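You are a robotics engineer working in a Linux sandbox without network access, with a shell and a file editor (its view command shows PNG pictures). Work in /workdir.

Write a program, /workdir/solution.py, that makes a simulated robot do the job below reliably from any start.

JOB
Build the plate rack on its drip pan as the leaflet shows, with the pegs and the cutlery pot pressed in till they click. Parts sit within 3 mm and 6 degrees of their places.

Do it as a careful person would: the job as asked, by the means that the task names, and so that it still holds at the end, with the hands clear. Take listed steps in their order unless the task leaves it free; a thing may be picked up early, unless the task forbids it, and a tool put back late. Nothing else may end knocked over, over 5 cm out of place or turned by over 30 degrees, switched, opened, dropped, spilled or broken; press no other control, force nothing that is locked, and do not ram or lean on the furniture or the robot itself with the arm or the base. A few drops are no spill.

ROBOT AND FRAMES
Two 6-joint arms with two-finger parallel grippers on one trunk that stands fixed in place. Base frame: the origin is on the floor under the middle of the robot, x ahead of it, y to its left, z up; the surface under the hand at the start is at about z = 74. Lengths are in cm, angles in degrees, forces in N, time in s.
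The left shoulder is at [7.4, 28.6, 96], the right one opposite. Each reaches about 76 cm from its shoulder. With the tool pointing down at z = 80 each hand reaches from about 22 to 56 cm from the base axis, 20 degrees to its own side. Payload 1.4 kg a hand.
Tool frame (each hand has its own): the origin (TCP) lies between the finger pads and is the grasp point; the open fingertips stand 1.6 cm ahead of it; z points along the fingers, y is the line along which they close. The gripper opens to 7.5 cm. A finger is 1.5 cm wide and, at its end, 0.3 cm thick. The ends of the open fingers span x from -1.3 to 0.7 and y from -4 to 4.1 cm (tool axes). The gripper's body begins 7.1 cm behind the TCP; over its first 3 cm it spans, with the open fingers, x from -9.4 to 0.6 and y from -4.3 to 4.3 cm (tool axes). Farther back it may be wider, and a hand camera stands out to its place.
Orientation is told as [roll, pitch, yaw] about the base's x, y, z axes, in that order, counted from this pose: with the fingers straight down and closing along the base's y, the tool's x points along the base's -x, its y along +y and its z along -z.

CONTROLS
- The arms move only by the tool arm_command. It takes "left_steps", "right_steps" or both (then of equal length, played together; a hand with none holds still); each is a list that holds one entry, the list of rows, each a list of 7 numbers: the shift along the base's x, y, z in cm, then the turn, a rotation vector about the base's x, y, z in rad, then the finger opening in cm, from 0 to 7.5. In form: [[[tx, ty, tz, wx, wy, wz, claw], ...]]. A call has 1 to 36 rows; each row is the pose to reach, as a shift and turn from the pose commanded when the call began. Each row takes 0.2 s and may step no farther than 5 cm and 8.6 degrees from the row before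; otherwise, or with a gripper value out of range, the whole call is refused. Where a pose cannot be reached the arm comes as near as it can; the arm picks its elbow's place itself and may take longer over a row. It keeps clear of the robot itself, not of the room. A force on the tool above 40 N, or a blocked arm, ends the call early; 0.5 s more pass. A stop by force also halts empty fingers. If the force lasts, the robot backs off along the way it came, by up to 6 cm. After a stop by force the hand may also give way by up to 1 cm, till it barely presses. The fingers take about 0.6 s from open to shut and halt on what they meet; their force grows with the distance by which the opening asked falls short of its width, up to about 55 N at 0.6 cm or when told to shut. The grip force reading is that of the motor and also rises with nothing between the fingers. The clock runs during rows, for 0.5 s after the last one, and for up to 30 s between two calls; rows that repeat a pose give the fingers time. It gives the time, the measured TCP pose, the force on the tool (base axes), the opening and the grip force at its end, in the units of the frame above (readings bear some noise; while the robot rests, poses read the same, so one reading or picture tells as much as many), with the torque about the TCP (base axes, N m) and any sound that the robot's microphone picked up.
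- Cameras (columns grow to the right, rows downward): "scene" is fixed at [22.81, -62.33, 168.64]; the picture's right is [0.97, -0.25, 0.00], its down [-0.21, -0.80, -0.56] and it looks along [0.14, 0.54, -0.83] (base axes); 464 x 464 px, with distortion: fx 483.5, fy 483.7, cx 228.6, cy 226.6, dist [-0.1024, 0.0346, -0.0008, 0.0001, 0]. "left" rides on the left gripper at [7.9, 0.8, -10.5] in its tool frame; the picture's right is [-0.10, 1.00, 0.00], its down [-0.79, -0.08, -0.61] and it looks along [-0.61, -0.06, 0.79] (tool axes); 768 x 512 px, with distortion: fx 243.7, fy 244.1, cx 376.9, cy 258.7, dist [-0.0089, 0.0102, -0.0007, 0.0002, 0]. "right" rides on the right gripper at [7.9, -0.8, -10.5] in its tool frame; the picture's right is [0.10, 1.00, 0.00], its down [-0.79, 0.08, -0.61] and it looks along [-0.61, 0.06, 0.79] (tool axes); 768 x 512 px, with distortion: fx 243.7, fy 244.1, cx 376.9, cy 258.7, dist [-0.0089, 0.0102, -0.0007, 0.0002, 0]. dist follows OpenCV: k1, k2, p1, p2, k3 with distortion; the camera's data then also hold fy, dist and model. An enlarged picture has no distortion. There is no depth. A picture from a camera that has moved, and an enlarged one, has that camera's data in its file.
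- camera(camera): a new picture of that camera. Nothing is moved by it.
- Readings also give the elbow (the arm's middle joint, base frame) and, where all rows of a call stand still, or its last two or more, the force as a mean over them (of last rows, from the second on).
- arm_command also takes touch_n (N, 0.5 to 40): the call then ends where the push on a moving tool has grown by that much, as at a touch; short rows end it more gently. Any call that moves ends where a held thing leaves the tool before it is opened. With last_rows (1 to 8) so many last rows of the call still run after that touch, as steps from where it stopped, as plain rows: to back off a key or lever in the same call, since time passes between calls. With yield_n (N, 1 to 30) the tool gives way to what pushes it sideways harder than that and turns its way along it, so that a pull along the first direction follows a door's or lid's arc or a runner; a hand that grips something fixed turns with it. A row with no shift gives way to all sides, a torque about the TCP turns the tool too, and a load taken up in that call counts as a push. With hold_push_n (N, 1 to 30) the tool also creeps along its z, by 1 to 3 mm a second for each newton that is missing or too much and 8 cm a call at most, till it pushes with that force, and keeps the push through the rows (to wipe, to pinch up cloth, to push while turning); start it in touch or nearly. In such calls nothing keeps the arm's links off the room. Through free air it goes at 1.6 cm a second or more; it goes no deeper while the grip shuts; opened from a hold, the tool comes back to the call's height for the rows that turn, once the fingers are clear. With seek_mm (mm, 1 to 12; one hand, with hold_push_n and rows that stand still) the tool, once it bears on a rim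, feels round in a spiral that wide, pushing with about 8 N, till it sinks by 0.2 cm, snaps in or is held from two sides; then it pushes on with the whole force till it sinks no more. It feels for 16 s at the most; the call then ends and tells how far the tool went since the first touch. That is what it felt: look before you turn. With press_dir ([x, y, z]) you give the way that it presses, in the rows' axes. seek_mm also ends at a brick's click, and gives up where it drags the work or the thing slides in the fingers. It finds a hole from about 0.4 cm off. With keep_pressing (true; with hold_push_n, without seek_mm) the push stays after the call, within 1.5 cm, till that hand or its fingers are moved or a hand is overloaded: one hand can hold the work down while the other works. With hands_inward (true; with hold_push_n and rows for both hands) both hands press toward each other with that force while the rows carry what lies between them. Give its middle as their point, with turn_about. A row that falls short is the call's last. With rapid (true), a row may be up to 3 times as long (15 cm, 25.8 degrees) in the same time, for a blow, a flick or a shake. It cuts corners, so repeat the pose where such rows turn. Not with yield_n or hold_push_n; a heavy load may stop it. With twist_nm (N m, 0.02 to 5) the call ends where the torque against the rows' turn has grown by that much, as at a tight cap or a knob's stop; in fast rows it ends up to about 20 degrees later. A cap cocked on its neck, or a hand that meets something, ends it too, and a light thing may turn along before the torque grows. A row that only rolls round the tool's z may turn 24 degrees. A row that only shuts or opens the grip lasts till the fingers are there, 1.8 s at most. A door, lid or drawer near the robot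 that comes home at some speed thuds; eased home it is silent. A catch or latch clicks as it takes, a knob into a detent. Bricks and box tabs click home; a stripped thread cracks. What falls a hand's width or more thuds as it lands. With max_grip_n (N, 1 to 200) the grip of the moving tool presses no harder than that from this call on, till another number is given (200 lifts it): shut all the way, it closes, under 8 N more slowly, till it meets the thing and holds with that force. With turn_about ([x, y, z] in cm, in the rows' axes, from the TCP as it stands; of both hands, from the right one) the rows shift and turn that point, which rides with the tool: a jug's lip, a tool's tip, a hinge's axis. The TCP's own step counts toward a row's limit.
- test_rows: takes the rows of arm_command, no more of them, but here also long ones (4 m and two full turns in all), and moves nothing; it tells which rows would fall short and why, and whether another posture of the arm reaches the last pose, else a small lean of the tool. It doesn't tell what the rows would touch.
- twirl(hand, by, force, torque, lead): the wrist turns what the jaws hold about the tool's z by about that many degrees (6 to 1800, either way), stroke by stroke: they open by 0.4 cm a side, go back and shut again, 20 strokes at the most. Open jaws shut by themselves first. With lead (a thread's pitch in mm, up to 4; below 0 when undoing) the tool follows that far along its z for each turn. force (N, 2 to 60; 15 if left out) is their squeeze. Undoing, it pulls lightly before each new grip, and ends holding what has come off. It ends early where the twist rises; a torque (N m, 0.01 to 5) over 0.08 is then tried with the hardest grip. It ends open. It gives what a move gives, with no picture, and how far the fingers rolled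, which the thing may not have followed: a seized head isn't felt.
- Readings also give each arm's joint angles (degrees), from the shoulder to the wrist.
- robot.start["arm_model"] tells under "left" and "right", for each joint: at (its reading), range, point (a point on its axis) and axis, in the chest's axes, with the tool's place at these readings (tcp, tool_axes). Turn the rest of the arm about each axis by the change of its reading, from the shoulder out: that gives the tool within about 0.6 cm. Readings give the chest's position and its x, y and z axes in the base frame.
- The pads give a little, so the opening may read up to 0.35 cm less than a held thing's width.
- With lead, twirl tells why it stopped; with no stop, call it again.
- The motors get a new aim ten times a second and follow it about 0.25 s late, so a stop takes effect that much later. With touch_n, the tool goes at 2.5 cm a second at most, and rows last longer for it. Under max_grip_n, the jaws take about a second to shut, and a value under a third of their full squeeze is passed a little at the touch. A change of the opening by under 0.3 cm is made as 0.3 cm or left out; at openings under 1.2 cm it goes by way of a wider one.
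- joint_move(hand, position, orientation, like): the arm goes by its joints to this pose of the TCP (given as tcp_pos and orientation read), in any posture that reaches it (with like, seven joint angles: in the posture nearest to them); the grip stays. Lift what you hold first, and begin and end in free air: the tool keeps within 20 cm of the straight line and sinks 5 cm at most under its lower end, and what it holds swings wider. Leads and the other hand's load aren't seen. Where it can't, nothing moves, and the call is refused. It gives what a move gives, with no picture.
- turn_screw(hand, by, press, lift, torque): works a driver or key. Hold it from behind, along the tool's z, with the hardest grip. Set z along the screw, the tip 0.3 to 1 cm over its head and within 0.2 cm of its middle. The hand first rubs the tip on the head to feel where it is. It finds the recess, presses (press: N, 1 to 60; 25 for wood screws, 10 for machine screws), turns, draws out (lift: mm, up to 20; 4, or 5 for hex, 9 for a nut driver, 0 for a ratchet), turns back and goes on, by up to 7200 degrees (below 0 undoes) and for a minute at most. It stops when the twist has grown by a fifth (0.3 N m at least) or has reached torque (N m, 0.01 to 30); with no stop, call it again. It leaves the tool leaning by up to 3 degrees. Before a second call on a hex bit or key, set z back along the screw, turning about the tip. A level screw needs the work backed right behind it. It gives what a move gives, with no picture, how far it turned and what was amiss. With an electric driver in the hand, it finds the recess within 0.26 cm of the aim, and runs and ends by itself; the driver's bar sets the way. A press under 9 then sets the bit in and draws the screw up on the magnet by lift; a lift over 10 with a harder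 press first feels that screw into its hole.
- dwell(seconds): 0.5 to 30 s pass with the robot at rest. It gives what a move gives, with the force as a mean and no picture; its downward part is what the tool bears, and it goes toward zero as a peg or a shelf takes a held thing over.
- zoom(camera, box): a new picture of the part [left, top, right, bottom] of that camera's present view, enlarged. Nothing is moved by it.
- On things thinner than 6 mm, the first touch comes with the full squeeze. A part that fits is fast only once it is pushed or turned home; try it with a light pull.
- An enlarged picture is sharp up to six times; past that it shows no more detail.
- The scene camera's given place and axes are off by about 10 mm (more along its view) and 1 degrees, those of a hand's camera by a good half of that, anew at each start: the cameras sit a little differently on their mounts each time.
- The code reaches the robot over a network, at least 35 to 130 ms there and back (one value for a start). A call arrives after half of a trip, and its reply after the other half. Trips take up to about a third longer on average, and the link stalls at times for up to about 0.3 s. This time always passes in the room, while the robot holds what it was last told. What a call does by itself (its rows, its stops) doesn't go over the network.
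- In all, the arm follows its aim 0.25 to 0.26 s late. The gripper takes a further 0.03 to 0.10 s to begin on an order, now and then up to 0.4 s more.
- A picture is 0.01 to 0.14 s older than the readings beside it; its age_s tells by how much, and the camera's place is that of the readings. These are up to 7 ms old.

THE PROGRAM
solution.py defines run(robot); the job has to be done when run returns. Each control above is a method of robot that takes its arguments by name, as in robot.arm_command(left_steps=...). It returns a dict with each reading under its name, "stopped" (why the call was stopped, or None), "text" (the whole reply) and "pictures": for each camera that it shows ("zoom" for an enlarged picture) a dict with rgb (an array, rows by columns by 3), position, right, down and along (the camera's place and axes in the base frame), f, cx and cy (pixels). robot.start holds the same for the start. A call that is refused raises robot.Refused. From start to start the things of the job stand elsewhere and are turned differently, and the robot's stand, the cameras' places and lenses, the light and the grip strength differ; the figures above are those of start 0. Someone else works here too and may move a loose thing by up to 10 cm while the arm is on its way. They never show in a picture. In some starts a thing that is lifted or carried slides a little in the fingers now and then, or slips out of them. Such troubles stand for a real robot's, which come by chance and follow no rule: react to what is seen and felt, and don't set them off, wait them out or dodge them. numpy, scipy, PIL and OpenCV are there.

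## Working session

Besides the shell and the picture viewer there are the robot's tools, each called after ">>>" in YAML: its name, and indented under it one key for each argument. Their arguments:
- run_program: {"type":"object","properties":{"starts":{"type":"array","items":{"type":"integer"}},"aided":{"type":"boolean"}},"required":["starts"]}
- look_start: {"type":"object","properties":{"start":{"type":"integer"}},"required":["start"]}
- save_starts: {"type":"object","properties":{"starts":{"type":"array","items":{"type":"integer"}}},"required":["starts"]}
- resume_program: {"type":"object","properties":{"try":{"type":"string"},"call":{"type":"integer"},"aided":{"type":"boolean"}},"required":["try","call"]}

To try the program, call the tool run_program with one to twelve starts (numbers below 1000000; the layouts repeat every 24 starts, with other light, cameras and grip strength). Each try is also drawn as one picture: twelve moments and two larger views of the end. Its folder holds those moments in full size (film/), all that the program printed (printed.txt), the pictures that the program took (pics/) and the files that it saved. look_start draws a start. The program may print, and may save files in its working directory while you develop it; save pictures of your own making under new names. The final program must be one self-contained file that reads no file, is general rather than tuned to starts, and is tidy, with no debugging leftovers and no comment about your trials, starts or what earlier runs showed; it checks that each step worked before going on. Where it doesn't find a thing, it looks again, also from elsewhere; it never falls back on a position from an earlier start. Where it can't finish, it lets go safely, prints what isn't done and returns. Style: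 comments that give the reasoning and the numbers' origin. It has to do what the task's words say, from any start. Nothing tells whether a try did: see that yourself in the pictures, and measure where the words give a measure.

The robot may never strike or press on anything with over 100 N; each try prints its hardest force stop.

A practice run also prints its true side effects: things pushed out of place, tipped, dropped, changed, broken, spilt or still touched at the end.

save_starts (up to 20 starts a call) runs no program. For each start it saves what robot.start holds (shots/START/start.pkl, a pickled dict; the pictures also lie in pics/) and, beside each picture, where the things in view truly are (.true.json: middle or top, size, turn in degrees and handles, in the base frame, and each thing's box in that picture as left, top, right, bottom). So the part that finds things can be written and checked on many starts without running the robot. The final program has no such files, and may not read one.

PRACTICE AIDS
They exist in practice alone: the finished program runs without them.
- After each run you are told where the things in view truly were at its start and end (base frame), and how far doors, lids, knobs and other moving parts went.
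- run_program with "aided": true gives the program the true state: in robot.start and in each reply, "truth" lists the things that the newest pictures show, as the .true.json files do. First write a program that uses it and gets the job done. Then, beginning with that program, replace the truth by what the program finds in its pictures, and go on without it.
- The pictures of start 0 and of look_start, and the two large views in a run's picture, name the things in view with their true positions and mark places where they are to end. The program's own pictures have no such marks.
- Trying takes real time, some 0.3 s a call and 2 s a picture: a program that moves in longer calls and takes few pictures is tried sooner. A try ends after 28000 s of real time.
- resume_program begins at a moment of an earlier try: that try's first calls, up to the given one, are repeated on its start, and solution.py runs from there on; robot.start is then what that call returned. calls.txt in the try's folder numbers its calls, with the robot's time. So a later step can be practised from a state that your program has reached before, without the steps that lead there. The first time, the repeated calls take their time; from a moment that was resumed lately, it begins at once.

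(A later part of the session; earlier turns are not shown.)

```bash
cd /workdir && ls && ls src && wc -l src/*.py && cat dev/build.py && diff -r src tmp/src_028 && echo same
```

```text
dev
pics
runs
shots
solution.py
src
start0
tmp
a_geom.py
b_kin.py
c_shapes.py
d_view.py
e_world.py
f_arm.py
g_plan.py
h_grasp.py
i_find.py
j_job.py
k_rack.py
   120 src/a_geom.py
    92 src/b_kin.py
   242 src/c_shapes.py
   180 src/d_view.py
   213 src/e_world.py
   208 src/f_arm.py
    95 src/g_plan.py
   170 src/h_grasp.py
   289 src/i_find.py
   284 src/j_job.py
   520 src/k_rack.py
  2413 total
import sys,glob
src=''.join(open(f).read() for f in sorted(glob.glob('/workdir/src/[a-z]_*.py')))
mode=sys.argv[1];opt=dict(a.split('=',1) for a in sys.argv[2:]);opt={k:int(v) if v.isdigit() else v for k,v in opt.items()}
if 'resume' in opt: opt['resume']=glob.glob('/workdir/'+opt['resume'])[0]
if mode!='final':
    src+=open('/workdir/dev/hooks.py').read()+f'OPT={opt!r}\n'
open('/workdir/solution.py','w').write(src);compile(src,'s','exec');print(mode,len(src.splitlines()),'lines',opt)
same
```

```bash
cd /workdir && python dev/build.py final && sed -n 1,460p solution.py
```

```text
final 2413 lines {}
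"""Builds the plate rack on its drip pan in the leaflet's order: two feet into the pan's pockets, two plain
rails and the green one onto their pins, then eight long pegs, three short ones and the pot, each till it clicks.

The arms lie farther from their readings than the parts have play, so all is done by sight. The parts' outlines
are fitted to the hand cameras' pictures, and one Kalman filter keeps their poses along with both arms' errors.
Each part is taken by the hand that reaches it best, passed to the other one if need be, lined up over its
place and lowered or pressed in. A step is checked before the next; a part that went astray is sought anew.

Lengths are in cm, forces in N, and poses in the base frame unless it says otherwise.
"""
import functools
import itertools
import math

import cv2
import numpy as np
from scipy import ndimage
from scipy.linalg import block_diag
from scipy.sparse.csgraph import dijkstra
from scipy.spatial.distance import cdist
from scipy.spatial.transform import Rotation

# ---------------------------------------------------------------------------------------------
# Poses are 4 x 4 matrices (cm). A step is a shift and a rotation vector (rad), six numbers.
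# ---------------------------------------------------------------------------------------------

UP = np.array([0.0, 0.0, 1.0])
FINGERS_DOWN = np.diag([-1.0, 1.0, -1.0])  # the tool's axes at orientation [0, 0, 0]


def pose(position=(0, 0, 0), rotation=None):
    out = np.eye(4)
    out[:3, 3] = position
    if rotation is not None:
        out[:3, :3] = rotation
    return out


def turn(vector):
    return cv2.Rodrigues(np.array(vector, float))[0]


def yawed(degrees):
    return turn([0, 0, math.radians(degrees)])


def yaw_of(vector):
    return math.degrees(math.atan2(vector[1], vector[0]))


def wrap(degrees, period=360):
    return (degrees + period / 2) % period - period / 2


def norm(vector):
    return np.linalg.norm(vector, axis=-1)


def unit(vector):
    return vector / (norm(vector)[..., None] + 1e-12)


def angle_between(a, b):
    return math.degrees(math.atan2(norm(np.cross(a, b)), np.dot(a, b)))


def inv(frame):
    return pose(-frame[:3, :3].T @ frame[:3, 3], frame[:3, :3].T)


def apply(frame, points):
    return np.asarray(points, float) @ frame[:3, :3].T + frame[:3, 3]


def raised(frame, height):
    return pose(height * UP) @ frame


def nudged(frame, step):
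    """The frame shifted and turned about its own origin, in its parent's axes."""
    return pose(frame[:3, 3] + step[:3], turn(step[3:]) @ frame[:3, :3])


def gap(frame, start):
    """The step that nudged() needs to get from start to frame."""
    return np.r_[frame[:3, 3] - start[:3, 3], Rotation.from_matrix(frame[:3, :3] @ start[:3, :3].T).as_rotvec()]


def aligned(frame, axis, direction):
    """The frame turned the shortest way till its axis number `axis` has this direction."""
    pivot = unit(np.cross(frame[:3, axis], direction))
    return nudged(frame, np.r_[0, 0, 0, pivot * math.radians(angle_between(frame[:3, axis], direction))])


def carried(lever):
    """The matrix that takes a small step of a rigid body at one point to the point `lever` away."""
    out = np.eye(6)
    out[:3, 3:] = np.cross(np.eye(3), lever).T
    return out


def in_axes(frame):
    """The matrix that takes a step from the frame's axes to its parent's."""
    return block_diag(frame[:3, :3], frame[:3, :3])


def spread(shift, degrees):
    """Covariance of a step from its standard deviations, one for all axes or one for each."""
    return np.diag(np.r_[np.broadcast_to(shift, 3), np.radians(np.broadcast_to(degrees, 3))] ** 2)


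def piecewise(function, stack):
    """A function of a long stack, taken a hundred at a time to spare memory."""
    return np.concatenate([function(stack[first:first + 100]) for first in range(0, len(stack), 100)] or [np.zeros(0)])


def tool_pose(position, heading, lean):
    """Fingers closing level, the camera looking toward `heading`, and the fingers swung from
    straight down toward that heading by `lean` (degrees)."""
    return pose(position, yawed(heading) @ turn([0, -math.radians(lean), 0]) @ FINGERS_DOWN)


# ---------------------------------------------------------------------------------------------
# Arm kinematics
# ---------------------------------------------------------------------------------------------

class Linkage:
    """One arm in closed form, sized from robot.start["arm_model"]. Its methods also take stacks.

    Joint vectors (rad) are alike for both arms: azimuth, shoulder, elbow, wrist pitch, wrist
    swing and roll, the last two being zero with the camera on the robot's side of the hand."""

    def __init__(self, model, chest):
        point = np.array(model["point"]) + chest
        axis = np.array(model["axis"])
        tcp, tool_z = np.array(model["tcp"]) + chest, -axis[6] * np.sign(axis[6][2])
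        self.base = np.r_[point[0][:2], point[1][2]]
        self.offset = norm(point[1] - self.base)
        self.upper, self.fore = norm(point[3] - point[1]), norm(point[4] - point[3])
        wrist = point[5] + axis[5] * ((point[4] - point[5]) @ axis[5])
        self.neck = norm(wrist - point[4])
        self.length = (tcp - wrist) @ tool_z
        self.crank = norm(tcp - wrist - self.length * tool_z)
        self.kink = math.radians(model["at"][3] - angle_between(point[3] - point[1], point[4] - point[3]))
        self.limits = np.radians(np.delete(model["range"], 2, axis=0))
        self.limits[0] = np.sort(self.limits[0] * axis[0][2])
        self.limits[2, 0] = max(self.limits[2, 0], self.kink + 0.15)  # a straight elbow is no use
        self.limits[4] -= math.pi / 2

    def chain(self, q):
        """The tool's pose, and a point on and the direction of each joint's axis."""
        q = np.moveaxis(q, -1, 0)[..., None]
        out = np.cos(q[0]) * [1, 0, 0] + np.sin(q[0]) * [0, 1, 0]
        side = np.cos(q[0]) * [0, 1, 0] - np.sin(q[0]) * [1, 0, 0]

        def along(angle):
            return out * np.sin(angle) + UP * np.cos(angle)

        shoulder = self.base + self.offset * out
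        elbow = shoulder + self.upper * along(q[1])
        pitch = elbow + self.fore * along(q[1] + q[2] - self.kink)
        neck, hinge = along(q[1] + q[2] + q[3]), along(q[1] + q[2] + q[3] - math.pi / 2)
        wrist = pitch + self.neck * neck
        z = neck * np.cos(q[4]) + side * np.sin(q[4])
        unrolled = side * np.cos(q[4]) - neck * np.sin(q[4])
        x = -hinge * np.cos(q[5]) + unrolled * np.sin(q[5])
        y = unrolled * np.cos(q[5]) + hinge * np.sin(q[5])
        tool = np.tile(np.eye(4), z.shape[:-1] + (1, 1))
        tool[..., :3, :] = np.stack([x, y, z, wrist + self.length * z + self.crank * x], -1)
        return (tool, np.stack([self.base + 0 * z, shoulder, elbow, pitch, wrist, wrist], -2),
                np.stack([UP + 0 * z, side, side, side, hinge, z], -2))

    def joints(self, tool):
        """The joint vector with the elbow up that gives this pose; the elbow is straight if none does."""
        x, y, z, tcp = np.moveaxis(tool[..., :3, :], -1, 0)
        wrist = tcp - self.length * z - self.crank * x - self.base
        out = unit(wrist * [1, 1, 0])
        neck = np.arctan2((z * out).sum(-1), z[..., 2]) % math.tau
        swing = np.arcsin(np.clip(out[..., 0] * z[..., 1] - out[..., 1] * z[..., 0], -1, 1))
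        far = norm(wrist[..., :2]) - self.offset - self.neck * np.sin(neck)
        high = wrist[..., 2] - self.neck * np.cos(neck)
        bend = np.arccos(np.clip((far ** 2 + high ** 2 - self.upper ** 2 - self.fore ** 2)
                                 / (2 * self.upper * self.fore), -1, 1))
        shoulder = np.arctan2(far, high) - np.arctan2(self.fore * np.sin(bend), self.upper + self.fore * np.cos(bend))
        hinge = UP * np.sin(neck)[..., None] - out * np.cos(neck)[..., None]
        roll = np.arctan2((y * hinge).sum(-1), -(x * hinge).sum(-1))
        elbow = bend + self.kink
        return np.stack([np.arctan2(out[..., 1], out[..., 0]), shoulder, elbow, neck - shoulder - elbow, swing, roll], -1)

    def slack(self, q):
        """Degrees to the nearest joint limit."""
        return np.degrees(np.minimum(q - self.limits[:, 0], self.limits[:, 1] - q).min(-1))

    def jacobian(self, q):
        """The tool's step for a turn of each joint."""
        tool, points, axes = self.chain(q)
        return np.c_[np.cross(axes, tool[:3, 3] - points), axes].T

    def push_torques(self, q, force, through):
        """N m on each joint from an upward force (N) on the line through a point."""
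        _, points, axes = self.chain(q)
        return (np.cross(through - points, force * UP) * axes).sum(-1) / 100

    def weight_torques(self, q):
        """N m on each joint, from rough masses (kg): only their run over the postures matters."""
        tool, points, axes = self.chain(q)
        roll_axis = points[..., 5, :] + 5.5 * tool[..., :3, 2]
        loads = [(1.0, points[..., 1:3, :].mean(-2), 1), (0.5, points[..., 2, :], 1),
                 (0.7, points[..., 2:4, :].mean(-2), 2), (0.35, points[..., 3, :], 2), (0.5, points[..., 4, :], 3),
                 (0.95, roll_axis + 0.6 * tool[..., :3, 0], 5)]
        return sum((np.cross(at[..., None, :] - points, -0.0981 * mass * UP) * axes).sum(-1) * (np.arange(6) <= last)
                   for mass, at, last in loads)


# ---------------------------------------------------------------------------------------------
# The kit. Sizes (cm) are measured on enlarged hand-camera pictures. A part's frame has z up as
# the part sits in the rack, x along its length, and its origin in the face that it rests on.
# ---------------------------------------------------------------------------------------------

TABLE_Z = 74.0
BOARD = np.array([25.9, 31.9, 0.8])      # the board that the pegs stand on
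PAN_HALF, PAN_RIM, PAN_FLOOR, PAN_CORNER = np.array([15.77, 11.08]), 1.37, 0.4, 1.6
LUG_HEIGHT = 0.55                        # three lugs in each corner take a foot's end: middles, half sizes
LUGS = [((10.46, 7.55), (0.15, 1.0)), ((13.54, 7.55), (0.15, 1.0)), ((12.0, 9.82), (1.0, 0.15))]
FOOT = np.array([18.95, 2.37, 2.2])
PIN_X, PIN_RADIUS, PIN_HEIGHT = (-6.8, 0.0, 6.8), 0.4, 1.5
RAIL = np.array([28.0, 2.8, 1.78])
PIN_HOLE_X, PEG_HOLE_X, HOLE_RADIUS, POT_HOLE_RADIUS = 12.0, (-7.5, -2.5, 2.5, 7.5), 0.48, 0.8
PEG_RADIUS, CAP_RADIUS, CAP_HEIGHT, TENON_RADIUS, TENON = 0.65, 0.83, 1.1, 0.4, 1.2
CHAMFER = 0.15                           # on the ends of pins and tenons
PEG_HEIGHT = {"long peg": 10.5, "short peg": 6.4}
POT_RADIUS, POT_HEIGHT, POT_WALL, STUB_RADIUS = 2.9, 8.4, 0.2, 0.73
COLLAR_RADIUS, COLLAR_TOP = 0.99, 2.12
RING_AT, RING_RADIUS, RING_TOP = (0.0, -10.0), 2.3, 2.2
STAND_SLOTS = ([("long peg", (x, y)) for y in (12.5, 6.25) for x in (-9, -3, 3, 9)]
               + [("short peg", (x, 0)) for x in (-9, -3, 3)])


def stroke(points, outward, shade=0, mark=0, spacing=0.4):
    """Outline rows along a run of points: point, tangent, outward direction, shade and mark.

    shade is +1 where the inside is darker, -1 where it is lighter and 0 where that is open.
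    mark is 1 on the features that tell a part from its neighbours and from shadows."""
    points = np.asarray(points, float)
    run = np.r_[0, np.cumsum(norm(np.diff(points, axis=0)))]
    count = max(2, round(run[-1] / spacing))
    at = (np.arange(count) + 0.5) * run[-1] / count
    piece = np.searchsorted(run, at) - 1
    tangent = unit(np.diff(points, axis=0))[piece]
    outward = np.cross(tangent, UP) if outward is None else np.tile(outward, (count, 1))
    return np.c_[points[piece] + tangent * (at - run[piece])[:, None], tangent, outward, np.tile([shade, mark], (count, 1))]


def circle(x, y, z, radius, shade=0, mark=1):
    angle = np.linspace(0, math.tau, max(14, int(radius * 16)), endpoint=False)
    outward = np.c_[np.cos(angle), np.sin(angle), 0 * angle]
    return np.c_[[x, y, z] + radius * outward, np.cross(UP, outward), outward, np.tile([shade, mark], (len(angle), 1))]


def moved_rows(frame, rows):
    return np.c_[apply(frame, rows[:, :3]), rows[:, 3:6] @ frame[:3, :3].T, rows[:, 6:9] @ frame[:3, :3].T, rows[:, 9:]]


class Shape:
    """Boxes (middle, size), upright rods (x, y, bottom, top, radius) and lines that show on them.
    Plain boxes, and all above the ceiling, are in the way but give no outline."""

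    def __init__(self, boxes=(), rods=(), lines=(), plain=(), ceiling=np.inf):
        self.boxes, self.rods, self.lines, self.plain = list(boxes), list(rods), list(lines), list(plain)
        self.ceiling = ceiling
        solids = [(*middle, *np.divide(size, 2), 0) for middle, size in self.boxes + self.plain]
        solids += [(x, y, (low + high) / 2, r, r, (high - low) / 2, 1) for x, y, low, high, r in self.rods]
        solids = np.reshape(solids, (-1, 7))
        self.middles, self.halves, self.round = solids[:, :3], solids[:, 3:6], solids[:, 6] > 0
        self.low, self.high = (self.middles - self.halves).min(0), (self.middles + self.halves).max(0)

    def bearing(self, other, x, y, z, ceiling=np.inf):
        """This shape with another one, made of rods and lines, standing on it."""
        rods = [np.add(rod, (x, y, z, z, 0)) for rod in other.rods]
        lines = [moved_rows(pose((x, y, z)), rows) for rows in other.lines]
        return Shape(self.boxes, self.rods + rods, self.lines + lines, self.plain, ceiling)

    def outline(self, eye):
        """The rows of all edges that face the eye."""
        rows = list(self.lines)
        for middle, half in zip(self.middles[:len(self.boxes)], self.halves):
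            for axis, a, b in ((0, 1, 2), (1, 2, 0), (2, 0, 1)):
                for sa, sb in itertools.product((-1, 1), repeat=2):
                    if half[axis] > 0.5 and (sa * (eye - middle)[a] > half[a] or sb * (eye - middle)[b] > half[b]):
                        corner, run = np.zeros(3), np.zeros(3)
                        corner[[a, b]], run[axis] = (sa, sb), half[axis] - 0.1
                        rows.append(stroke([middle + corner * half - run, middle + corner * half + run], corner))
        for x, y, low, high, radius in self.rods:
            toward = math.atan2(eye[1] - y, eye[0] - x)
            aside = math.acos(radius / max(radius, math.hypot(eye[0] - x, eye[1] - y)))
            for angle in (toward - aside, toward + aside) if high - low > 0.5 else ():
                outward = np.array([math.cos(angle), math.sin(angle), 0])
                ends = [[x, y, low + 0.15], [x, y, high - 0.15]] + radius * outward
                rows.append(stroke(ends, outward, mark=high - low < 2, spacing=min(0.4, (high - low) / 6)))
        rows = np.vstack(rows)
        steepness = (unit(eye - rows[:, :3]) * np.cross(rows[:, 6:9], rows[:, 3:6])).sum(1)
        grazed = (rows[:, 9] > 0) & (steepness < 0.2)  # a hole is not dark from so flat a view
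        return rows[(rows[:, 2] < self.ceiling) & ~grazed]

    def hides(self, points, eye, shrink=0.06):
        """Which of the points lie behind one of the solids, shrunk a little, as seen from the eye."""
        start, ray, half = points[:, None] - self.middles, (eye - points)[:, None] + 1e-9, self.halves - shrink
        near, far = (-half - start) / ray, (half - start) / ray
        enter, leave = np.minimum(near, far).max(-1), np.maximum(near, far).min(-1)
        closest = -(start * ray)[..., :2].sum(-1) / (ray ** 2)[..., :2].sum(-1)
        closest = np.clip(closest, np.maximum(enter, 0), leave)
        through = ~self.round | (norm((start + closest[..., None] * ray)[..., :2]) < half[:, 0])
        return ((enter < leave) & (leave > 0) & (enter < 1) & through).any(1)

    def distance(self, points):
        off = np.abs(points[:, None] - self.middles)
        off[:, self.round, :2] = norm(off[:, self.round, :2])[..., None] * [1, 0]
        off -= self.halves
        return (norm(np.maximum(off, 0)) + np.minimum(off.max(-1), 0)).min(-1)

    def balls(self):
        """Rows of x, y, z and radius along each solid's longest axis, as thick as the solid."""
        rows = []
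        for middle, half in zip(self.middles, self.halves):
            radius = np.sort(half)[1]
            run = np.eye(3)[half.argmax()] * (half.max() - 0.6 * radius)
            count = int(2 * half.max() / max(radius, 0.6)) + 1 if half.min() > 0.2 else 0
            rows.append(np.linspace((*(middle - run), radius), (*(middle + run), radius), count))
        return np.vstack(rows)


class Balls:
    """A solid made of balls, given as rows of x, y, z and radius."""

    def __init__(self, rows):
        self.middles, self.radii = rows[:, :3], rows[:, 3]
        self.low, self.high = self.middles.min(0), self.middles.max(0)

    def hides(self, points, eye):
        """Which of the points lie behind a ball, widened by 3.5 mm to close the gaps between the balls."""
        ray = unit(eye - points)
        along = (self.middles @ ray.T).T - (points * ray).sum(1, keepdims=True)
        return ((along > 0) & (cdist(points, self.middles, "sqeuclidean") - along ** 2 < (self.radii + 0.35) ** 2)).any(1)

    def distance(self, points):
        return (cdist(points, self.middles) - self.radii).min(1)


def block(size):
    return (0, 0, size[2] / 2), size


def toppled(size, quarters):
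    """The pose of a bar that has rolled over by quarter turns, in the frame of one that lies flat there."""
    return pose(size[2 - quarters % 2] / 2 * UP, turn([quarters * math.pi / 2, 0, 0])) @ pose(-size[2] / 2 * UP)


# After a fall a bar may lie on either side, and a rail, having no pins, on its top as well.
FOOT_FALLS = [toppled(FOOT, quarters) for quarters in (-1, 1)]
RAIL_FALLS = [toppled(RAIL, quarters) for quarters in (-1, 1, 2)]


def pan_shape():
    angle = np.linspace(0, math.tau, 32, endpoint=False) + math.pi / 32
    way = np.c_[np.cos(angle), np.sin(angle)]
    rim = np.c_[(PAN_HALF - PAN_CORNER) * np.sign(way) + PAN_CORNER * way, np.full(32, PAN_RIM)]
    walls = [block([*2 * PAN_HALF, PAN_FLOOR])]
    for sign in (-1, 1):
        walls.append(((sign * (PAN_HALF[0] - 0.3), 0, 0.65), (0.5, 2 * PAN_HALF[1] - 1, 1.3)))
        walls.append(((0, sign * (PAN_HALF[1] - 0.3), 0.65), (2 * PAN_HALF[0] - 1, 0.5, 1.3)))
    ring = np.array([(1, 1), (-1, 1), (-1, -1), (1, -1), (1, 1)])
    lugs = [stroke(np.c_[corner * middle + ring * half, [PAN_FLOOR + LUG_HEIGHT] * 5], None, shade=-1, spacing=0.5)
            for corner in ring[:4] for middle, half in LUGS]
    return Shape(lines=[stroke(np.r_[rim, rim[:1]], None, shade=-1, mark=1), *lugs], plain=walls)


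def rail_shape(last_radius):
    """Of the six holes only the two for the pins go through to the underside."""
    holes = [(x, HOLE_RADIUS) for x in (-PIN_HOLE_X, PIN_HOLE_X) + PEG_HOLE_X[:3]] + [(PEG_HOLE_X[3], last_radius)]
    top = [circle(x, 0, RAIL[2], radius, shade=1) for x, radius in holes]
    return Shape([block(RAIL)], lines=top + [moved_rows(toppled(RAIL, 2), rows) for rows in top[:2]])


def peg_shape(height, cap):
    rods = [(0, 0, -TENON, 0, TENON_RADIUS), (0, 0, 0, height - cap, PEG_RADIUS)]
    lines = [circle(0, 0, -TENON + CHAMFER, TENON_RADIUS), circle(0, 0, 0, PEG_RADIUS)]
    if cap:
        rods.append((0, 0, height - cap, height, CAP_RADIUS))
        lines.append(circle(0, 0, height - cap, CAP_RADIUS))
    return Shape(rods=rods, lines=lines + [circle(0, 0, height, CAP_RADIUS if cap else PEG_RADIUS)])


def pot_shape():
    bevel = 0.33
    return Shape(rods=[(0, 0, -TENON, 0, STUB_RADIUS), (0, 0, 0, bevel, POT_RADIUS - POT_WALL),
                       (0, 0, bevel, POT_HEIGHT, POT_RADIUS)],
                 lines=[circle(0, 0, -TENON + 0.08, STUB_RADIUS), circle(0, 0, 0, STUB_RADIUS),
                        circle(0, 0, 0, POT_RADIUS - POT_WALL, mark=0), circle(0, 0, bevel, POT_RADIUS, mark=0),
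                        circle(0, 0, POT_HEIGHT, POT_RADIUS, mark=0), circle(0, 0, POT_HEIGHT, POT_RADIUS - POT_WALL, shade=1)])


def stand_shape(slots):
    """The peg board with its collars, the pot's ring, and pegs in the given slots."""
    shape = Shape([block(BOARD)],
                  [(x, y, BOARD[2], COLLAR_TOP, COLLAR_RADIUS) for _, (x, y) in STAND_SLOTS]
                  + [(*RING_AT, BOARD[2], RING_TOP, RING_RADIUS)],
                  [circle(x, y, z, radius, shade) for _, (x, y) in STAND_SLOTS for z, radius, shade in (
                      (BOARD[2], COLLAR_RADIUS, 1), (COLLAR_TOP, COLLAR_RADIUS, 0), (COLLAR_TOP, HOLE_RADIUS, 1))]
                  + [circle(*RING_AT, RING_TOP, RING_RADIUS)])
    for kind, (x, y) in slots:
        shape = shape.bearing(SHAPES[kind], x, y, COLLAR_TOP)
    return shape


SHAPES = {
    "pan": pan_shape(),
    "foot": Shape([block(FOOT)], [(x, 0, FOOT[2], FOOT[2] + PIN_HEIGHT - CHAMFER, PIN_RADIUS) for x in PIN_X],
                  [circle(x, 0, FOOT[2] + z, PIN_RADIUS) for x in PIN_X for z in (0, PIN_HEIGHT - CHAMFER)]),
    "plain rail": rail_shape(HOLE_RADIUS),
    "green rail": rail_shape(POT_HOLE_RADIUS),
    "long peg": peg_shape(PEG_HEIGHT["long peg"], 0),
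    "short peg": peg_shape(PEG_HEIGHT["short peg"], CAP_HEIGHT),
    "pot": pot_shape(),
}
SHAPES["stand"] = stand_shape(STAND_SLOTS)
# The robot's own chest plate with the posts of its arms, in the base frame.
CHEST = Shape(rods=[(6, y, 85, 100, 5.5) for y in (-30, 30)], plain=[((0, 0, 82.5), (32.4, 90, 6.4))])

# A finger's silhouette as the hand camera sees it (tool axes, y from the finger's inner face):
# down the back edge, across the tip and up the outer front edge.
FINGER = np.array([(-3.1, 0, -2.1), (-0.64, 0, 1.21), (0.6, 0, 1.21), (0.6, 0.25, 1.21), (0.6, 0.47, 0),
                   (0.6, 0.75, -1.5), (0.6, 1.59, -3.5)])


def finger_outline(opening):
    sides = [(FINGER + [0, opening / 2, 0]) * [1, sign, 1] for sign in (-1, 1)]
    return np.vstack([stroke(side[part], np.multiply(outward, [1, sign, 1]), shade=1, mark=1, spacing=0.2)
                      for side, sign in zip(sides, (-1, 1))
                      for part, outward in ((slice(0, 3), (0, -1, 0)), (slice(2, 4), (0, 0, 1)), (slice(3, 7), (0, 1, 0)))])


def hand_balls(opening):
    """The hand as rows of x, y, z and radius in the tool's frame. A finger is a wedge that widens
    toward -x; behind the palm come the motor, the camera's bracket and the camera."""
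    finger = np.vstack([
        np.linspace((0.45, 0.15, 1.4, 0.2), (0.2, 0.4, -1.5, 0.4), 5),
        np.linspace((0.0, 0.6, -2.6, 0.6), (-0.6, 1.25, -5.8, 1.25), 3),
        np.linspace((-0.4, 0.15, 1.4, 0.2), (-3.0, 0.4, -1.5, 0.45), 6),
        np.linspace((-4.0, 0.6, -2.8, 0.65), (-8.4, 1.2, -6.0, 1.25), 4),
        [(-1.4, 0.4, -1.4, 0.45), (-2.0, 0.8, -3.4, 0.8), (-3.6, 1.25, -5.6, 1.25)]]) + [0, opening / 2, 0, 0]
    palm = [(x, y, -8.0, 1.35) for x in (-8.4, -5.8, -3.2, -0.7) for y in (-3.2, -1.1, 1.1, 3.2)]
    return np.vstack([finger, finger * [1, -1, 1, 1], palm,
                      np.linspace((-4.4, 0, -11.5, 3.1), (-4.4, 0, -17.5, 3.3), 3),
                      np.linspace((0.0, 0, -11.5, 1.1), (6.0, 0, -11.5, 1.1), 4), [(8.5, 0, -11.3, 2.4)]])


# ---------------------------------------------------------------------------------------------
# Pictures, and fitting outlines to their edges
# ---------------------------------------------------------------------------------------------
```

```bash
cd /workdir && sed -n 460,850p solution.py
```

```text
EDGE_BINS = 8          # directions that edges are sorted into
EDGE_WORTH = 40        # the errors along an outline are alike, so it counts as this many points at most
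SWELL = 0.04           # cm by which shading and blur may make a whole outline seem wider or narrower
LAB_UNIT = np.float32(128)  # colours are kept as whole numbers, since a survey holds twenty pictures
DICE = np.random.default_rng(0)


def camera_pose(picture):
    axes = np.column_stack([picture["right"], picture["down"], picture["along"]])
    return pose(picture["position"], Rotation.from_matrix(axes).as_matrix())


def edge_bins(normals):
    return np.round(np.arctan2(normals[:, 1], normals[:, 0]) * EDGE_BINS / math.pi).astype(int) % EDGE_BINS


class Fit:
    """How a part lies in a picture: the step from where it was expected, that step's covariance and
    chi-square, how well each outline point met an edge (0 to 1), and which of the points are marks."""

    def __init__(self, step, cov, surprise, met, marked):
        self.step, self.cov, self.surprise, self.met, self.marked = step, cov, surprise, met, marked
        self.support, self.score = met.mean(), met @ (1 + marked)
        self.marks = met[marked].mean() if marked.sum() > 8 else self.support


class View:
    """An enlarged (hence undistorted) picture and the pose `eye` of the camera that took it."""

    def __init__(self, picture, eye):
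        self.rgb, self.eye = np.ascontiguousarray(picture["rgb"], np.uint8), eye
        self.f, self.centre = float(picture["f"]), np.array([picture["cx"], picture["cy"]], float) - 0.33
        self.size = np.array(self.rgb.shape[1::-1])
        # Hue counts more than lightness, because shadows draw edges in lightness alone.
        lab = cv2.cvtColor(self.rgb.astype(np.float32) / 255, cv2.COLOR_RGB2Lab) * np.float32([1, 1.5, 1.5])
        lab = cv2.GaussianBlur(lab, (0, 0), 0.9)
        self.lab = np.int16(LAB_UNIT * lab)
        grain = max(0.1, float(np.median(norm(lab[::4, 2::4] - lab[::4, :-2:4]))) / 2)
        self.faint = 2.5 * grain + 0.3  # the contrast at which an edge counts half
        self.covered = np.zeros(self.rgb.shape[:2], np.uint8)
        self.arm = self.q = None  # which arm took it, and at what joint readings

    def pixels(self, local):
        """Where points given in the camera's frame show."""
        return self.centre + self.f * local[..., :2] / np.maximum(local[..., 2:], 0.1)

    def project(self, points):
        return self.pixels(apply(inv(self.eye), points))

    def on_level(self, pixels, z):
        """The points at height z that show at these pixels."""
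        flat = (np.asarray(pixels, float) - self.centre) / self.f
        ray = np.concatenate([flat, np.ones_like(flat[..., :1])], -1) @ self.eye[:3, :3].T
        return self.eye[:3, 3] + ray * ((z - self.eye[2, 3]) / np.minimum(ray[..., 2:], -1e-3))

    def cover_gripper(self, mount, opening, margin):
        """Mask the fingers and the palm; mount is the camera's pose in the tool's frame."""
        finger = np.r_[FINGER, [(0.6, 2.7, -6.3), (0.6, 0, -6.3), (-7, 0, -4.3)]] + [0, opening / 2, 0]
        palm = [(0.8, y, z) for y in (-5, 5) for z in (-5.3, -9)]
        self.covered[:] = 0
        for part in (finger, finger * [1, -1, 1], palm):
            corners = apply(inv(mount), part)
            corners = np.concatenate([corners + [dx, dy, 0] for dx in (-margin, margin) for dy in (-margin, margin)])
            cv2.fillConvexPoly(self.covered, cv2.convexHull(self.pixels(corners).astype(np.int32)), 1)

    def shows(self, pixels, margin=3):
        inside = ((pixels >= margin) & (pixels < self.size - 1 - margin)).all(-1)
        at = np.where(inside[..., None], pixels, 0).astype(int)
        return inside & (self.covered[at[..., 1], at[..., 0]] == 0)

    def sample(self, pixels, image):
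        flat = pixels.reshape(len(pixels), -1, 2).astype(np.float32)
        values = cv2.remap(image, flat, None, cv2.INTER_LINEAR, borderMode=cv2.BORDER_REPLICATE)
        return values.reshape(pixels.shape[:-1] + values.shape[2:])

    def lay_out(self, rows, frame):
        """For outline rows of a part at this pose: their pixels, outward normals, pixels per cm,
        and the pixels' shift with a step of the part."""
        seen = inv(self.eye) @ frame
        local = apply(seen, rows[:, :3])
        at, depth = self.pixels(local), np.maximum(local[:, 2:], 0.1)
        normal = unit(self.pixels(local + 0.01 * rows[:, 3:6] @ seen[:3, :3].T) - at)[:, ::-1] * [1, -1]
        outward = self.pixels(local + 0.01 * rows[:, 6:9] @ seen[:3, :3].T) - at
        normal *= np.where((normal * outward).sum(1) < 0, -1, 1)[:, None]
        shift = (self.eye[:3, :2].T - (local[:, :2] / depth)[..., None] * self.eye[:3, 2]) * (self.f / depth)[..., None]
        lever = rows[:, :3] @ frame[:3, :3].T
        return at, normal, self.f / depth[:, 0], np.concatenate([shift, np.cross(lever[:, None], shift)], -1)

    def edges(self):
        """At half size, for each direction: how good an edge (0 to 255) there is."""
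        small = cv2.resize(self.lab, None, fx=0.5, fy=0.5, interpolation=cv2.INTER_AREA) / LAB_UNIT
        gx, gy = cv2.Sobel(small, -1, 1, 0, scale=1 / 12), cv2.Sobel(small, -1, 0, 1, scale=1 / 12)
        xx, xy, yy = (gx * gx).sum(2), (gx * gy).sum(2), (gy * gy).sum(2)
        angles = np.arange(EDGE_BINS) * math.pi / EDGE_BINS
        across = np.sqrt(np.abs([c * c * xx + 2 * c * s * xy + s * s * yy
                                 for c, s in zip(np.cos(angles).tolist(), np.sin(angles).tolist())]))
        contrast = np.maximum(0, across - 1.5 * np.roll(across, EDGE_BINS // 2, 0))
        return np.uint8(255 * contrast / (contrast + self.faint) * (self.covered[::2, ::2] == 0))

    @functools.lru_cache(12)
    def edge_maps(self, reach):
        """Likewise, the best edge within `reach` pixels."""
        disc = cv2.getStructuringElement(cv2.MORPH_ELLIPSE, (2 * (reach // 3) + 1,) * 2)
        return np.array([cv2.GaussianBlur(cv2.dilate(layer, disc), (0, 0), reach / 5) for layer in self.edges])

    def search(self, rows, frame, prior):
        """The step, drawn from the prior covariance, that lays the outline best on the edges.
        Many are tried on blurred edges, then the best are varied on ever sharper ones."""
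        rows = rows[::len(rows) // 160 + 1]
        at, normal, _, shift = self.lay_out(rows, frame)
        stiffness, root = np.einsum("nij,nik->jk", shift, shift) / len(rows), np.linalg.cholesky(prior)
        widths = np.sqrt(np.abs(np.linalg.eigvalsh(root.T @ stiffness @ root)))
        if widths.max() < 1.5:
            return np.zeros(6)
        bins = edge_bins(normal)
        reach = next((r for r in (2, 4, 8) if np.maximum(1, 3 * widths / r).prod() < 3000), 16)
        count = int(min(6000, 100 + 2 * np.maximum(1, 3 * widths / reach).prod()))
        steps, weights = 1.3 * DICE.standard_normal((count, 6)) @ root.T, 1 + rows[:, 10]
        steps[0] = 0
        while True:
            maps = self.edge_maps(reach)
            x, y = ((at[:, k] + steps @ shift[:, k].T + 0.5).clip(0, self.size[k] - 1).astype(int) // 2 for k in (0, 1))
            score = maps[bins, y, x] @ weights / (255 * weights.sum())
            score -= 0.002 * (np.linalg.solve(root, steps.T) ** 2).sum(0)
            best = steps[np.argsort(-score)[:30]]
            if reach == 1:
                return best[0]
            reach //= 2
            near = np.linalg.cholesky(np.linalg.inv(np.linalg.inv(prior) + stiffness / (0.7 * reach) ** 2))
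            steps = np.r_[best, np.repeat(best, 30, 0) + DICE.standard_normal((900, 6)) @ near.T]

    def edges_near(self, at, normal, shade, reach):
        """The offsets along the normals and the strengths (0 to 1) of the three best edges near each point."""
        offsets = np.arange(-reach - 2, reach + 3)
        across = at[:, None] + offsets[:, None] * normal[:, None]
        aside = np.array([-1.2, 0, 1.2])[:, None] * (normal[:, ::-1] * [1, -1])[:, None]
        profile = self.sample(across[:, :, None] + aside[:, None], self.lab).mean(2) / LAB_UNIT
        slope = (profile[:, 2:] - profile[:, :-2]) / 2
        contrast = np.where(shade[:, None] == 0, norm(slope), np.maximum(1e-3, slope[..., 0] * shade[:, None]))
        before, middle, after = contrast[:, :-2], contrast[:, 1:-1], contrast[:, 2:]
        peak = middle / (middle + self.faint) * ((middle > before) & (middle >= after) & self.shows(across[:, 2:-2]))
        exact = offsets[2:-2] + 0.5 * (after - before) / np.maximum(2 * middle - before - after, 1e-6)
        best = np.argsort(-peak, axis=1)[:, :3]
        peak = np.take_along_axis(peak, best, 1)
        return np.take_along_axis(exact, best, 1) * (peak > 0), peak * (peak > 0.3)

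    def fit(self, outline, frame, prior, vague=np.zeros((0, 6))):
        """Fit a part that is expected at `frame`; outline(frame) gives its visible rows. The outline's swell
        and the `vague` steps are further unknowns, so that small faults of the outline don't pass for moves."""
        rows = outline(frame)
        if len(rows) < 15:
            return None
        extra, doubt = np.zeros(1 + len(vague)), np.linalg.inv(block_diag(prior, SWELL ** 2, np.eye(len(vague))))
        step = np.r_[self.search(rows, frame, prior), extra]
        for reach in (6, 3):
            start = np.r_[step[:6], extra]
            rows = outline(nudged(frame, step[:6]))
            if len(rows) < 15:
                return None
            at, normal, scale, shift = self.lay_out(rows, nudged(frame, step[:6]))
            slope = np.einsum("ni,nij->nj", normal, shift)
            slope = np.c_[slope, scale, slope @ vague.T]
            noise = np.hypot(0.5, 0.02 * scale)  # half a pixel, and 0.2 mm for the shapes' bevels
            offsets, strengths = self.edges_near(at, normal, rows[:, 9], round(reach * np.median(noise)) + 1)
            for blur in np.geomspace(reach / 2, 1, 5):
                miss = (offsets - (slope @ (step - start))[:, None]) / (blur * noise[:, None])
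                weight = strengths ** 2 * np.exp(-0.5 * miss ** 2)
                weight *= min(1.0, EDGE_WORTH / len(rows)) / (weight.sum(1, keepdims=True) + 0.05)
                scaled = slope / (blur * noise[:, None])
                cov = np.linalg.inv(doubt + scaled.T @ (scaled * weight.sum(1)[:, None]))
                step = step + cov @ (scaled.T @ (weight * miss).sum(1) - doubt @ step)
        met = (strengths * np.exp(-0.5 * (miss / 1.5) ** 2)).max(1)
        return Fit(step[:6], cov[:6, :6], step[:6] @ doubt[:6, :6] @ step[:6], met, rows[:, 10] > 0)


# ---------------------------------------------------------------------------------------------
# What is known: one Kalman filter over both arms' errors and the poses of all things
# ---------------------------------------------------------------------------------------------

FIT_FLOOR = spread(0.02, 0.06)   # what no single fit can be surer than, the shapes being approximate
PILE_FLOOR = spread(0.07, 0.25)  # likewise for parts that lie on each other with play and are fitted as one
GATE = 30                        # chi-square of six numbers that chance passes once in 25,000 times
ENOUGH = 0.33                    # share of an outline that meets edges; wrong places give about 0.2
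PLAIN = 0.5                      # a share that is believed even where the thing wasn't expected
CLEAR = 0.7                      # a share that no other place will better


class Thing:
    """A part or a fixture. `frame` is in the base frame, or in the tool's while an arm holds it."""

    def __init__(self, kind, frame=None):
        self.kind, self.shape, self.frame = kind, SHAPES[kind], frame
        self.holder, self.slot, self.last_fit, self.riders = None, None, None, []
        self.origin = self.collar = None  # the pose that it was taken from; a peg's pose in the stand's frame
        self.searches = 0                 # how often the table was searched for it since it went missing
        self.given_up = []                # where it was thought to be, but could not be seen or taken

    def amend(self, step):
        self.frame = nudged(self.frame, step)

    @property
    def pose(self):
        return self.holder.tool @ self.frame if self.holder else self.frame

    @property
    def is_round(self):
        return "peg" in self.kind or self.kind == "pot"

    def vague(self, eye):
        """Steps that one picture can't tell. Only a peg's width would show how far off it is and how it
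        leans toward the eye, and a fault of 0.3 mm in that width would make 5 mm or 5 degrees."""
        sight = unit(self.pose[:3, 3] - eye)
        steps = block_diag(1.5 * sight, 0.2 * unit(np.cross(sight, self.pose[:3, 2])))
        return steps if "peg" in self.kind else steps[:0]

    def quality(self, fit):
        """How well a fit bears the thing out. The marks of round parts are too faint to ask for."""
        return fit.support if self.is_round else min(fit.support, fit.marks)


class World:
    def __init__(self):
        self.cov, self.members = np.zeros((0, 0)), []

    @property
    def things(self):
        return [member for member in self.members if isinstance(member, Thing)]

    def enter(self, member, cov):
        member.slot = np.arange(len(self.cov), len(self.cov) + len(cov))
        self.cov = block_diag(self.cov, cov)
        self.members.append(member)
        return member

    def forget(self, thing):
        self.members.remove(thing)
        self.cov = np.delete(np.delete(self.cov, thing.slot, 0), thing.slot, 1)
        for member in self.members:
            member.slot = member.slot - 6 * (member.slot > thing.slot[0])
        thing.frame, thing.holder = thing.pose, None

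    def state(self):
        return self.cov.copy(), [(member, dict(vars(member))) for member in self.members]

    def revert(self, state):
        self.cov, self.members = state[0].copy(), [member for member, _ in state[1]]
        for member, values in state[1]:
            vars(member).update(values)

    def wide(self, slot, matrix):
        """A matrix that acts on one member's numbers, widened to act on all."""
        out = np.zeros((len(matrix), len(self.cov)))
        out[:, slot] = matrix
        return out

    def remap(self, slot, matrix, added=0):
        """The errors in `slot` become matrix @ (all errors), plus new ones of covariance `added`."""
        rows = matrix @ self.cov
        self.cov[slot], self.cov[:, slot] = rows, rows.T
        self.cov[np.ix_(slot, slot)] = rows @ matrix.T + added

    def loosen(self, things, cov):
        """The things may have moved together; cov is in the axes of the first and about its origin."""
        first = things[0].frame
        lever = sum(self.wide(thing.slot, (carried(thing.frame[:3, 3] - first[:3, 3]) @ in_axes(first)).T)
                    for thing in things)
        self.cov += lever.T @ cov @ lever

    def learn(self, matrix, prior, step, cov):
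        """Take in that matrix @ errors, of covariance `prior` so far, is `step` with covariance `cov`."""
        gain = np.linalg.solve(prior, matrix @ self.cov).T
        self.cov -= gain @ (prior - cov) @ gain.T
        self.cov = (self.cov + self.cov.T) / 2
        change = gain @ step
        for member in self.members:
            member.amend(change[member.slot])

    def slopes(self, thing, point):
        """How the errors make a thing step at this point, in the base's axes."""
        own, arm = carried(point - thing.pose[:3, 3]), thing.holder
        if not arm:
            return self.wide(thing.slot, own)
        return (self.wide(thing.slot, own @ in_axes(arm.tool))
                + self.wide(arm.slot, carried(point - arm.tool[:3, 3]) @ arm.tool_slopes()))

    def assume(self, thing, base, point, step, cov, axes=slice(6)):
        """Take in that the thing lies a step farther from its base than thought, give or take cov."""
        matrix = (self.slopes(thing, point) - self.slopes(base, point))[axes]
        self.learn(matrix, matrix @ self.cov @ matrix.T + cov, step, 0)

    def spawn(self, thing, base, local, cov):
        """Enter a thing that sits at `local` in the frame of a base, give or take cov."""
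        thing.frame = base.frame @ local
        self.enter(thing, cov)
        self.remap(thing.slot, self.wide(base.slot, carried(thing.frame[:3, 3] - base.frame[:3, 3])), cov)
        return thing

    def hand_over(self, thing, arm):
        """From now on the thing rides with this arm's tool, or with none."""
        hand, at = arm or thing.holder, thing.pose
        ride = self.wide(hand.slot, carried(at[:3, 3] - hand.tool[:3, 3]) @ hand.tool_slopes())
        own = self.wide(thing.slot, np.eye(6))
        self.remap(thing.slot, in_axes(hand.tool).T @ (own - ride) if arm else in_axes(hand.tool) @ own + ride)
        thing.holder, thing.frame = arm, inv(hand.tool) @ at if arm else at

    def solids(self, without):
        """All that may be in the way of a look, each with the pose of the base frame in its own."""
        return [(CHEST, pose())] + [(member.shape, inv(member.pose)) for member in self.members if member not in without]

    def outline(self, view, thing, riders=()):
        """A function from a pose of the thing to those of its rows, and of its riders', that nothing known hides."""
        eye, group = view.eye[:3, 3], [(member.shape, inv(thing.pose) @ member.pose) for member in (thing, *riders)]
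        others = self.solids((thing, view.arm, *riders))

        def visible(frame):
            rows = np.vstack([moved_rows(local, shape.outline(apply(inv(frame @ local), eye))) for shape, local in group])
            ahead = apply(inv(view.eye) @ frame, rows[:, :3])
            rows = rows[view.shows(view.pixels(ahead)) & (ahead[:, 2] > 3) & (norm(ahead) < 65)]
            for solid, back in [(shape, inv(frame @ local)) for shape, local in group] + others:
                rows = rows[~solid.hides(apply(back @ frame, rows[:, :3]), apply(back, eye))]
            return rows
        return visible

    def apparent(self, thing, arm, at):
        """How the errors make a thing at this pose seem to step in the arm's camera."""
        matrix = -self.wide(arm.slot, carried(at[:3, 3] - arm.eye[:3, 3]) @ arm.mount_slopes())
        ride = self.wide(arm.slot, carried(at[:3, 3] - arm.tool[:3, 3]) @ arm.tool_slopes())
        return matrix + self.slopes(thing, at[:3, 3]) - ride if thing else matrix

    def see_fingers(self, view):
        """The fingers tell how the camera sits on its mount."""
        arm = view.arm
        rows, matrix = finger_outline(arm.width), self.apparent(None, arm, arm.tool)
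        prior = matrix @ self.cov @ matrix.T + spread(0.05, 0.5)
        fit = view.fit(lambda frame: rows, arm.tool, prior)
        if fit.support > 0.6:
            self.learn(matrix, prior, fit.step, fit.cov)
        return fit.support > 0.6

    def see(self, thing, view, astray=None, riders=(), firm=False):
        """Fit a thing, with any riders as one, in the view and learn from it. `astray` is the covariance, in
        the thing's axes, of a move that it may have made unseen; that is only believed if it fits clearly
        better. A thing that shows plainly a little way off is taken to have crept there, unless it is `firm`."""
        view.eye, at = view.arm.eye, thing.pose
        matrix, outline = self.apparent(thing, view.arm, at), self.outline(view, thing, riders)
        prior = matrix @ self.cov @ matrix.T + (PILE_FLOOR if riders else FIT_FLOOR)
        vague = thing.vague(view.eye[:3, 3])
        fit = view.fit(outline, at, prior, vague)
        if fit and astray is not None and thing.quality(fit) < CLEAR:
            wider = prior + in_axes(at) @ astray @ in_axes(at).T
            other = view.fit(outline, at, wider, vague)
            if (other and other.score > 1.15 * fit.score and other.support > fit.support
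                    and thing.quality(other) > (PLAIN if norm(other.step[:3]) > 1 else ENOUGH)):
                self.loosen([thing, *riders], astray)
                fit, prior = other, wider
        thing.last_fit = fit
        if not fit or thing.quality(fit) < ENOUGH:
            return False
        if fit.surprise > GATE:
            if firm or thing.quality(fit) < PLAIN:
                return False
            crept = np.outer(fit.step, fit.step)
            self.loosen([thing, *riders], in_axes(at).T @ crept @ in_axes(at))
            prior = prior + crept
        # A long step is taken along slopes that only hold for short ones, so less is learnt from it.
        bent = spread(0.04 * norm(fit.step[:3]), 0.04 * math.degrees(norm(fit.step[3:])))
        self.learn(matrix, prior + bent, fit.step, fit.cov + 2 * bent)
        return True

    def swap_if_better(self, thing, view, lookalikes):
        """Put a thing that was just seen at one of the poses that look much the same (given in its own
        frame), if its marks show clearly better there. Tells whether they do."""
        outline, loose = self.outline(view, thing, thing.riders), spread(0.25, 1)
        fits = [(view.fit(outline, frame, loose), frame) for frame in thing.frame @ np.array([pose(), *lookalikes])]
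        now = fits[0][0]
        better = [(fit, frame) for fit, frame in fits
                  if now and fit and fit.marks > now.marks + 0.08
                  and fit.support > now.support - 0.03 and fit.score > 0.9 * now.score]
        if better:
            fit, frame = max(better, key=lambda pair: pair[0].marks)
            move = nudged(frame, fit.step) @ inv(thing.frame)
            for member in (thing, *thing.riders):
                self.remap(member.slot, self.slopes(member, (move @ member.frame)[:3, 3]))
                member.frame = move @ member.frame
            self.loosen([thing, *thing.riders], loose)
        return bool(better)


# ---------------------------------------------------------------------------------------------
```

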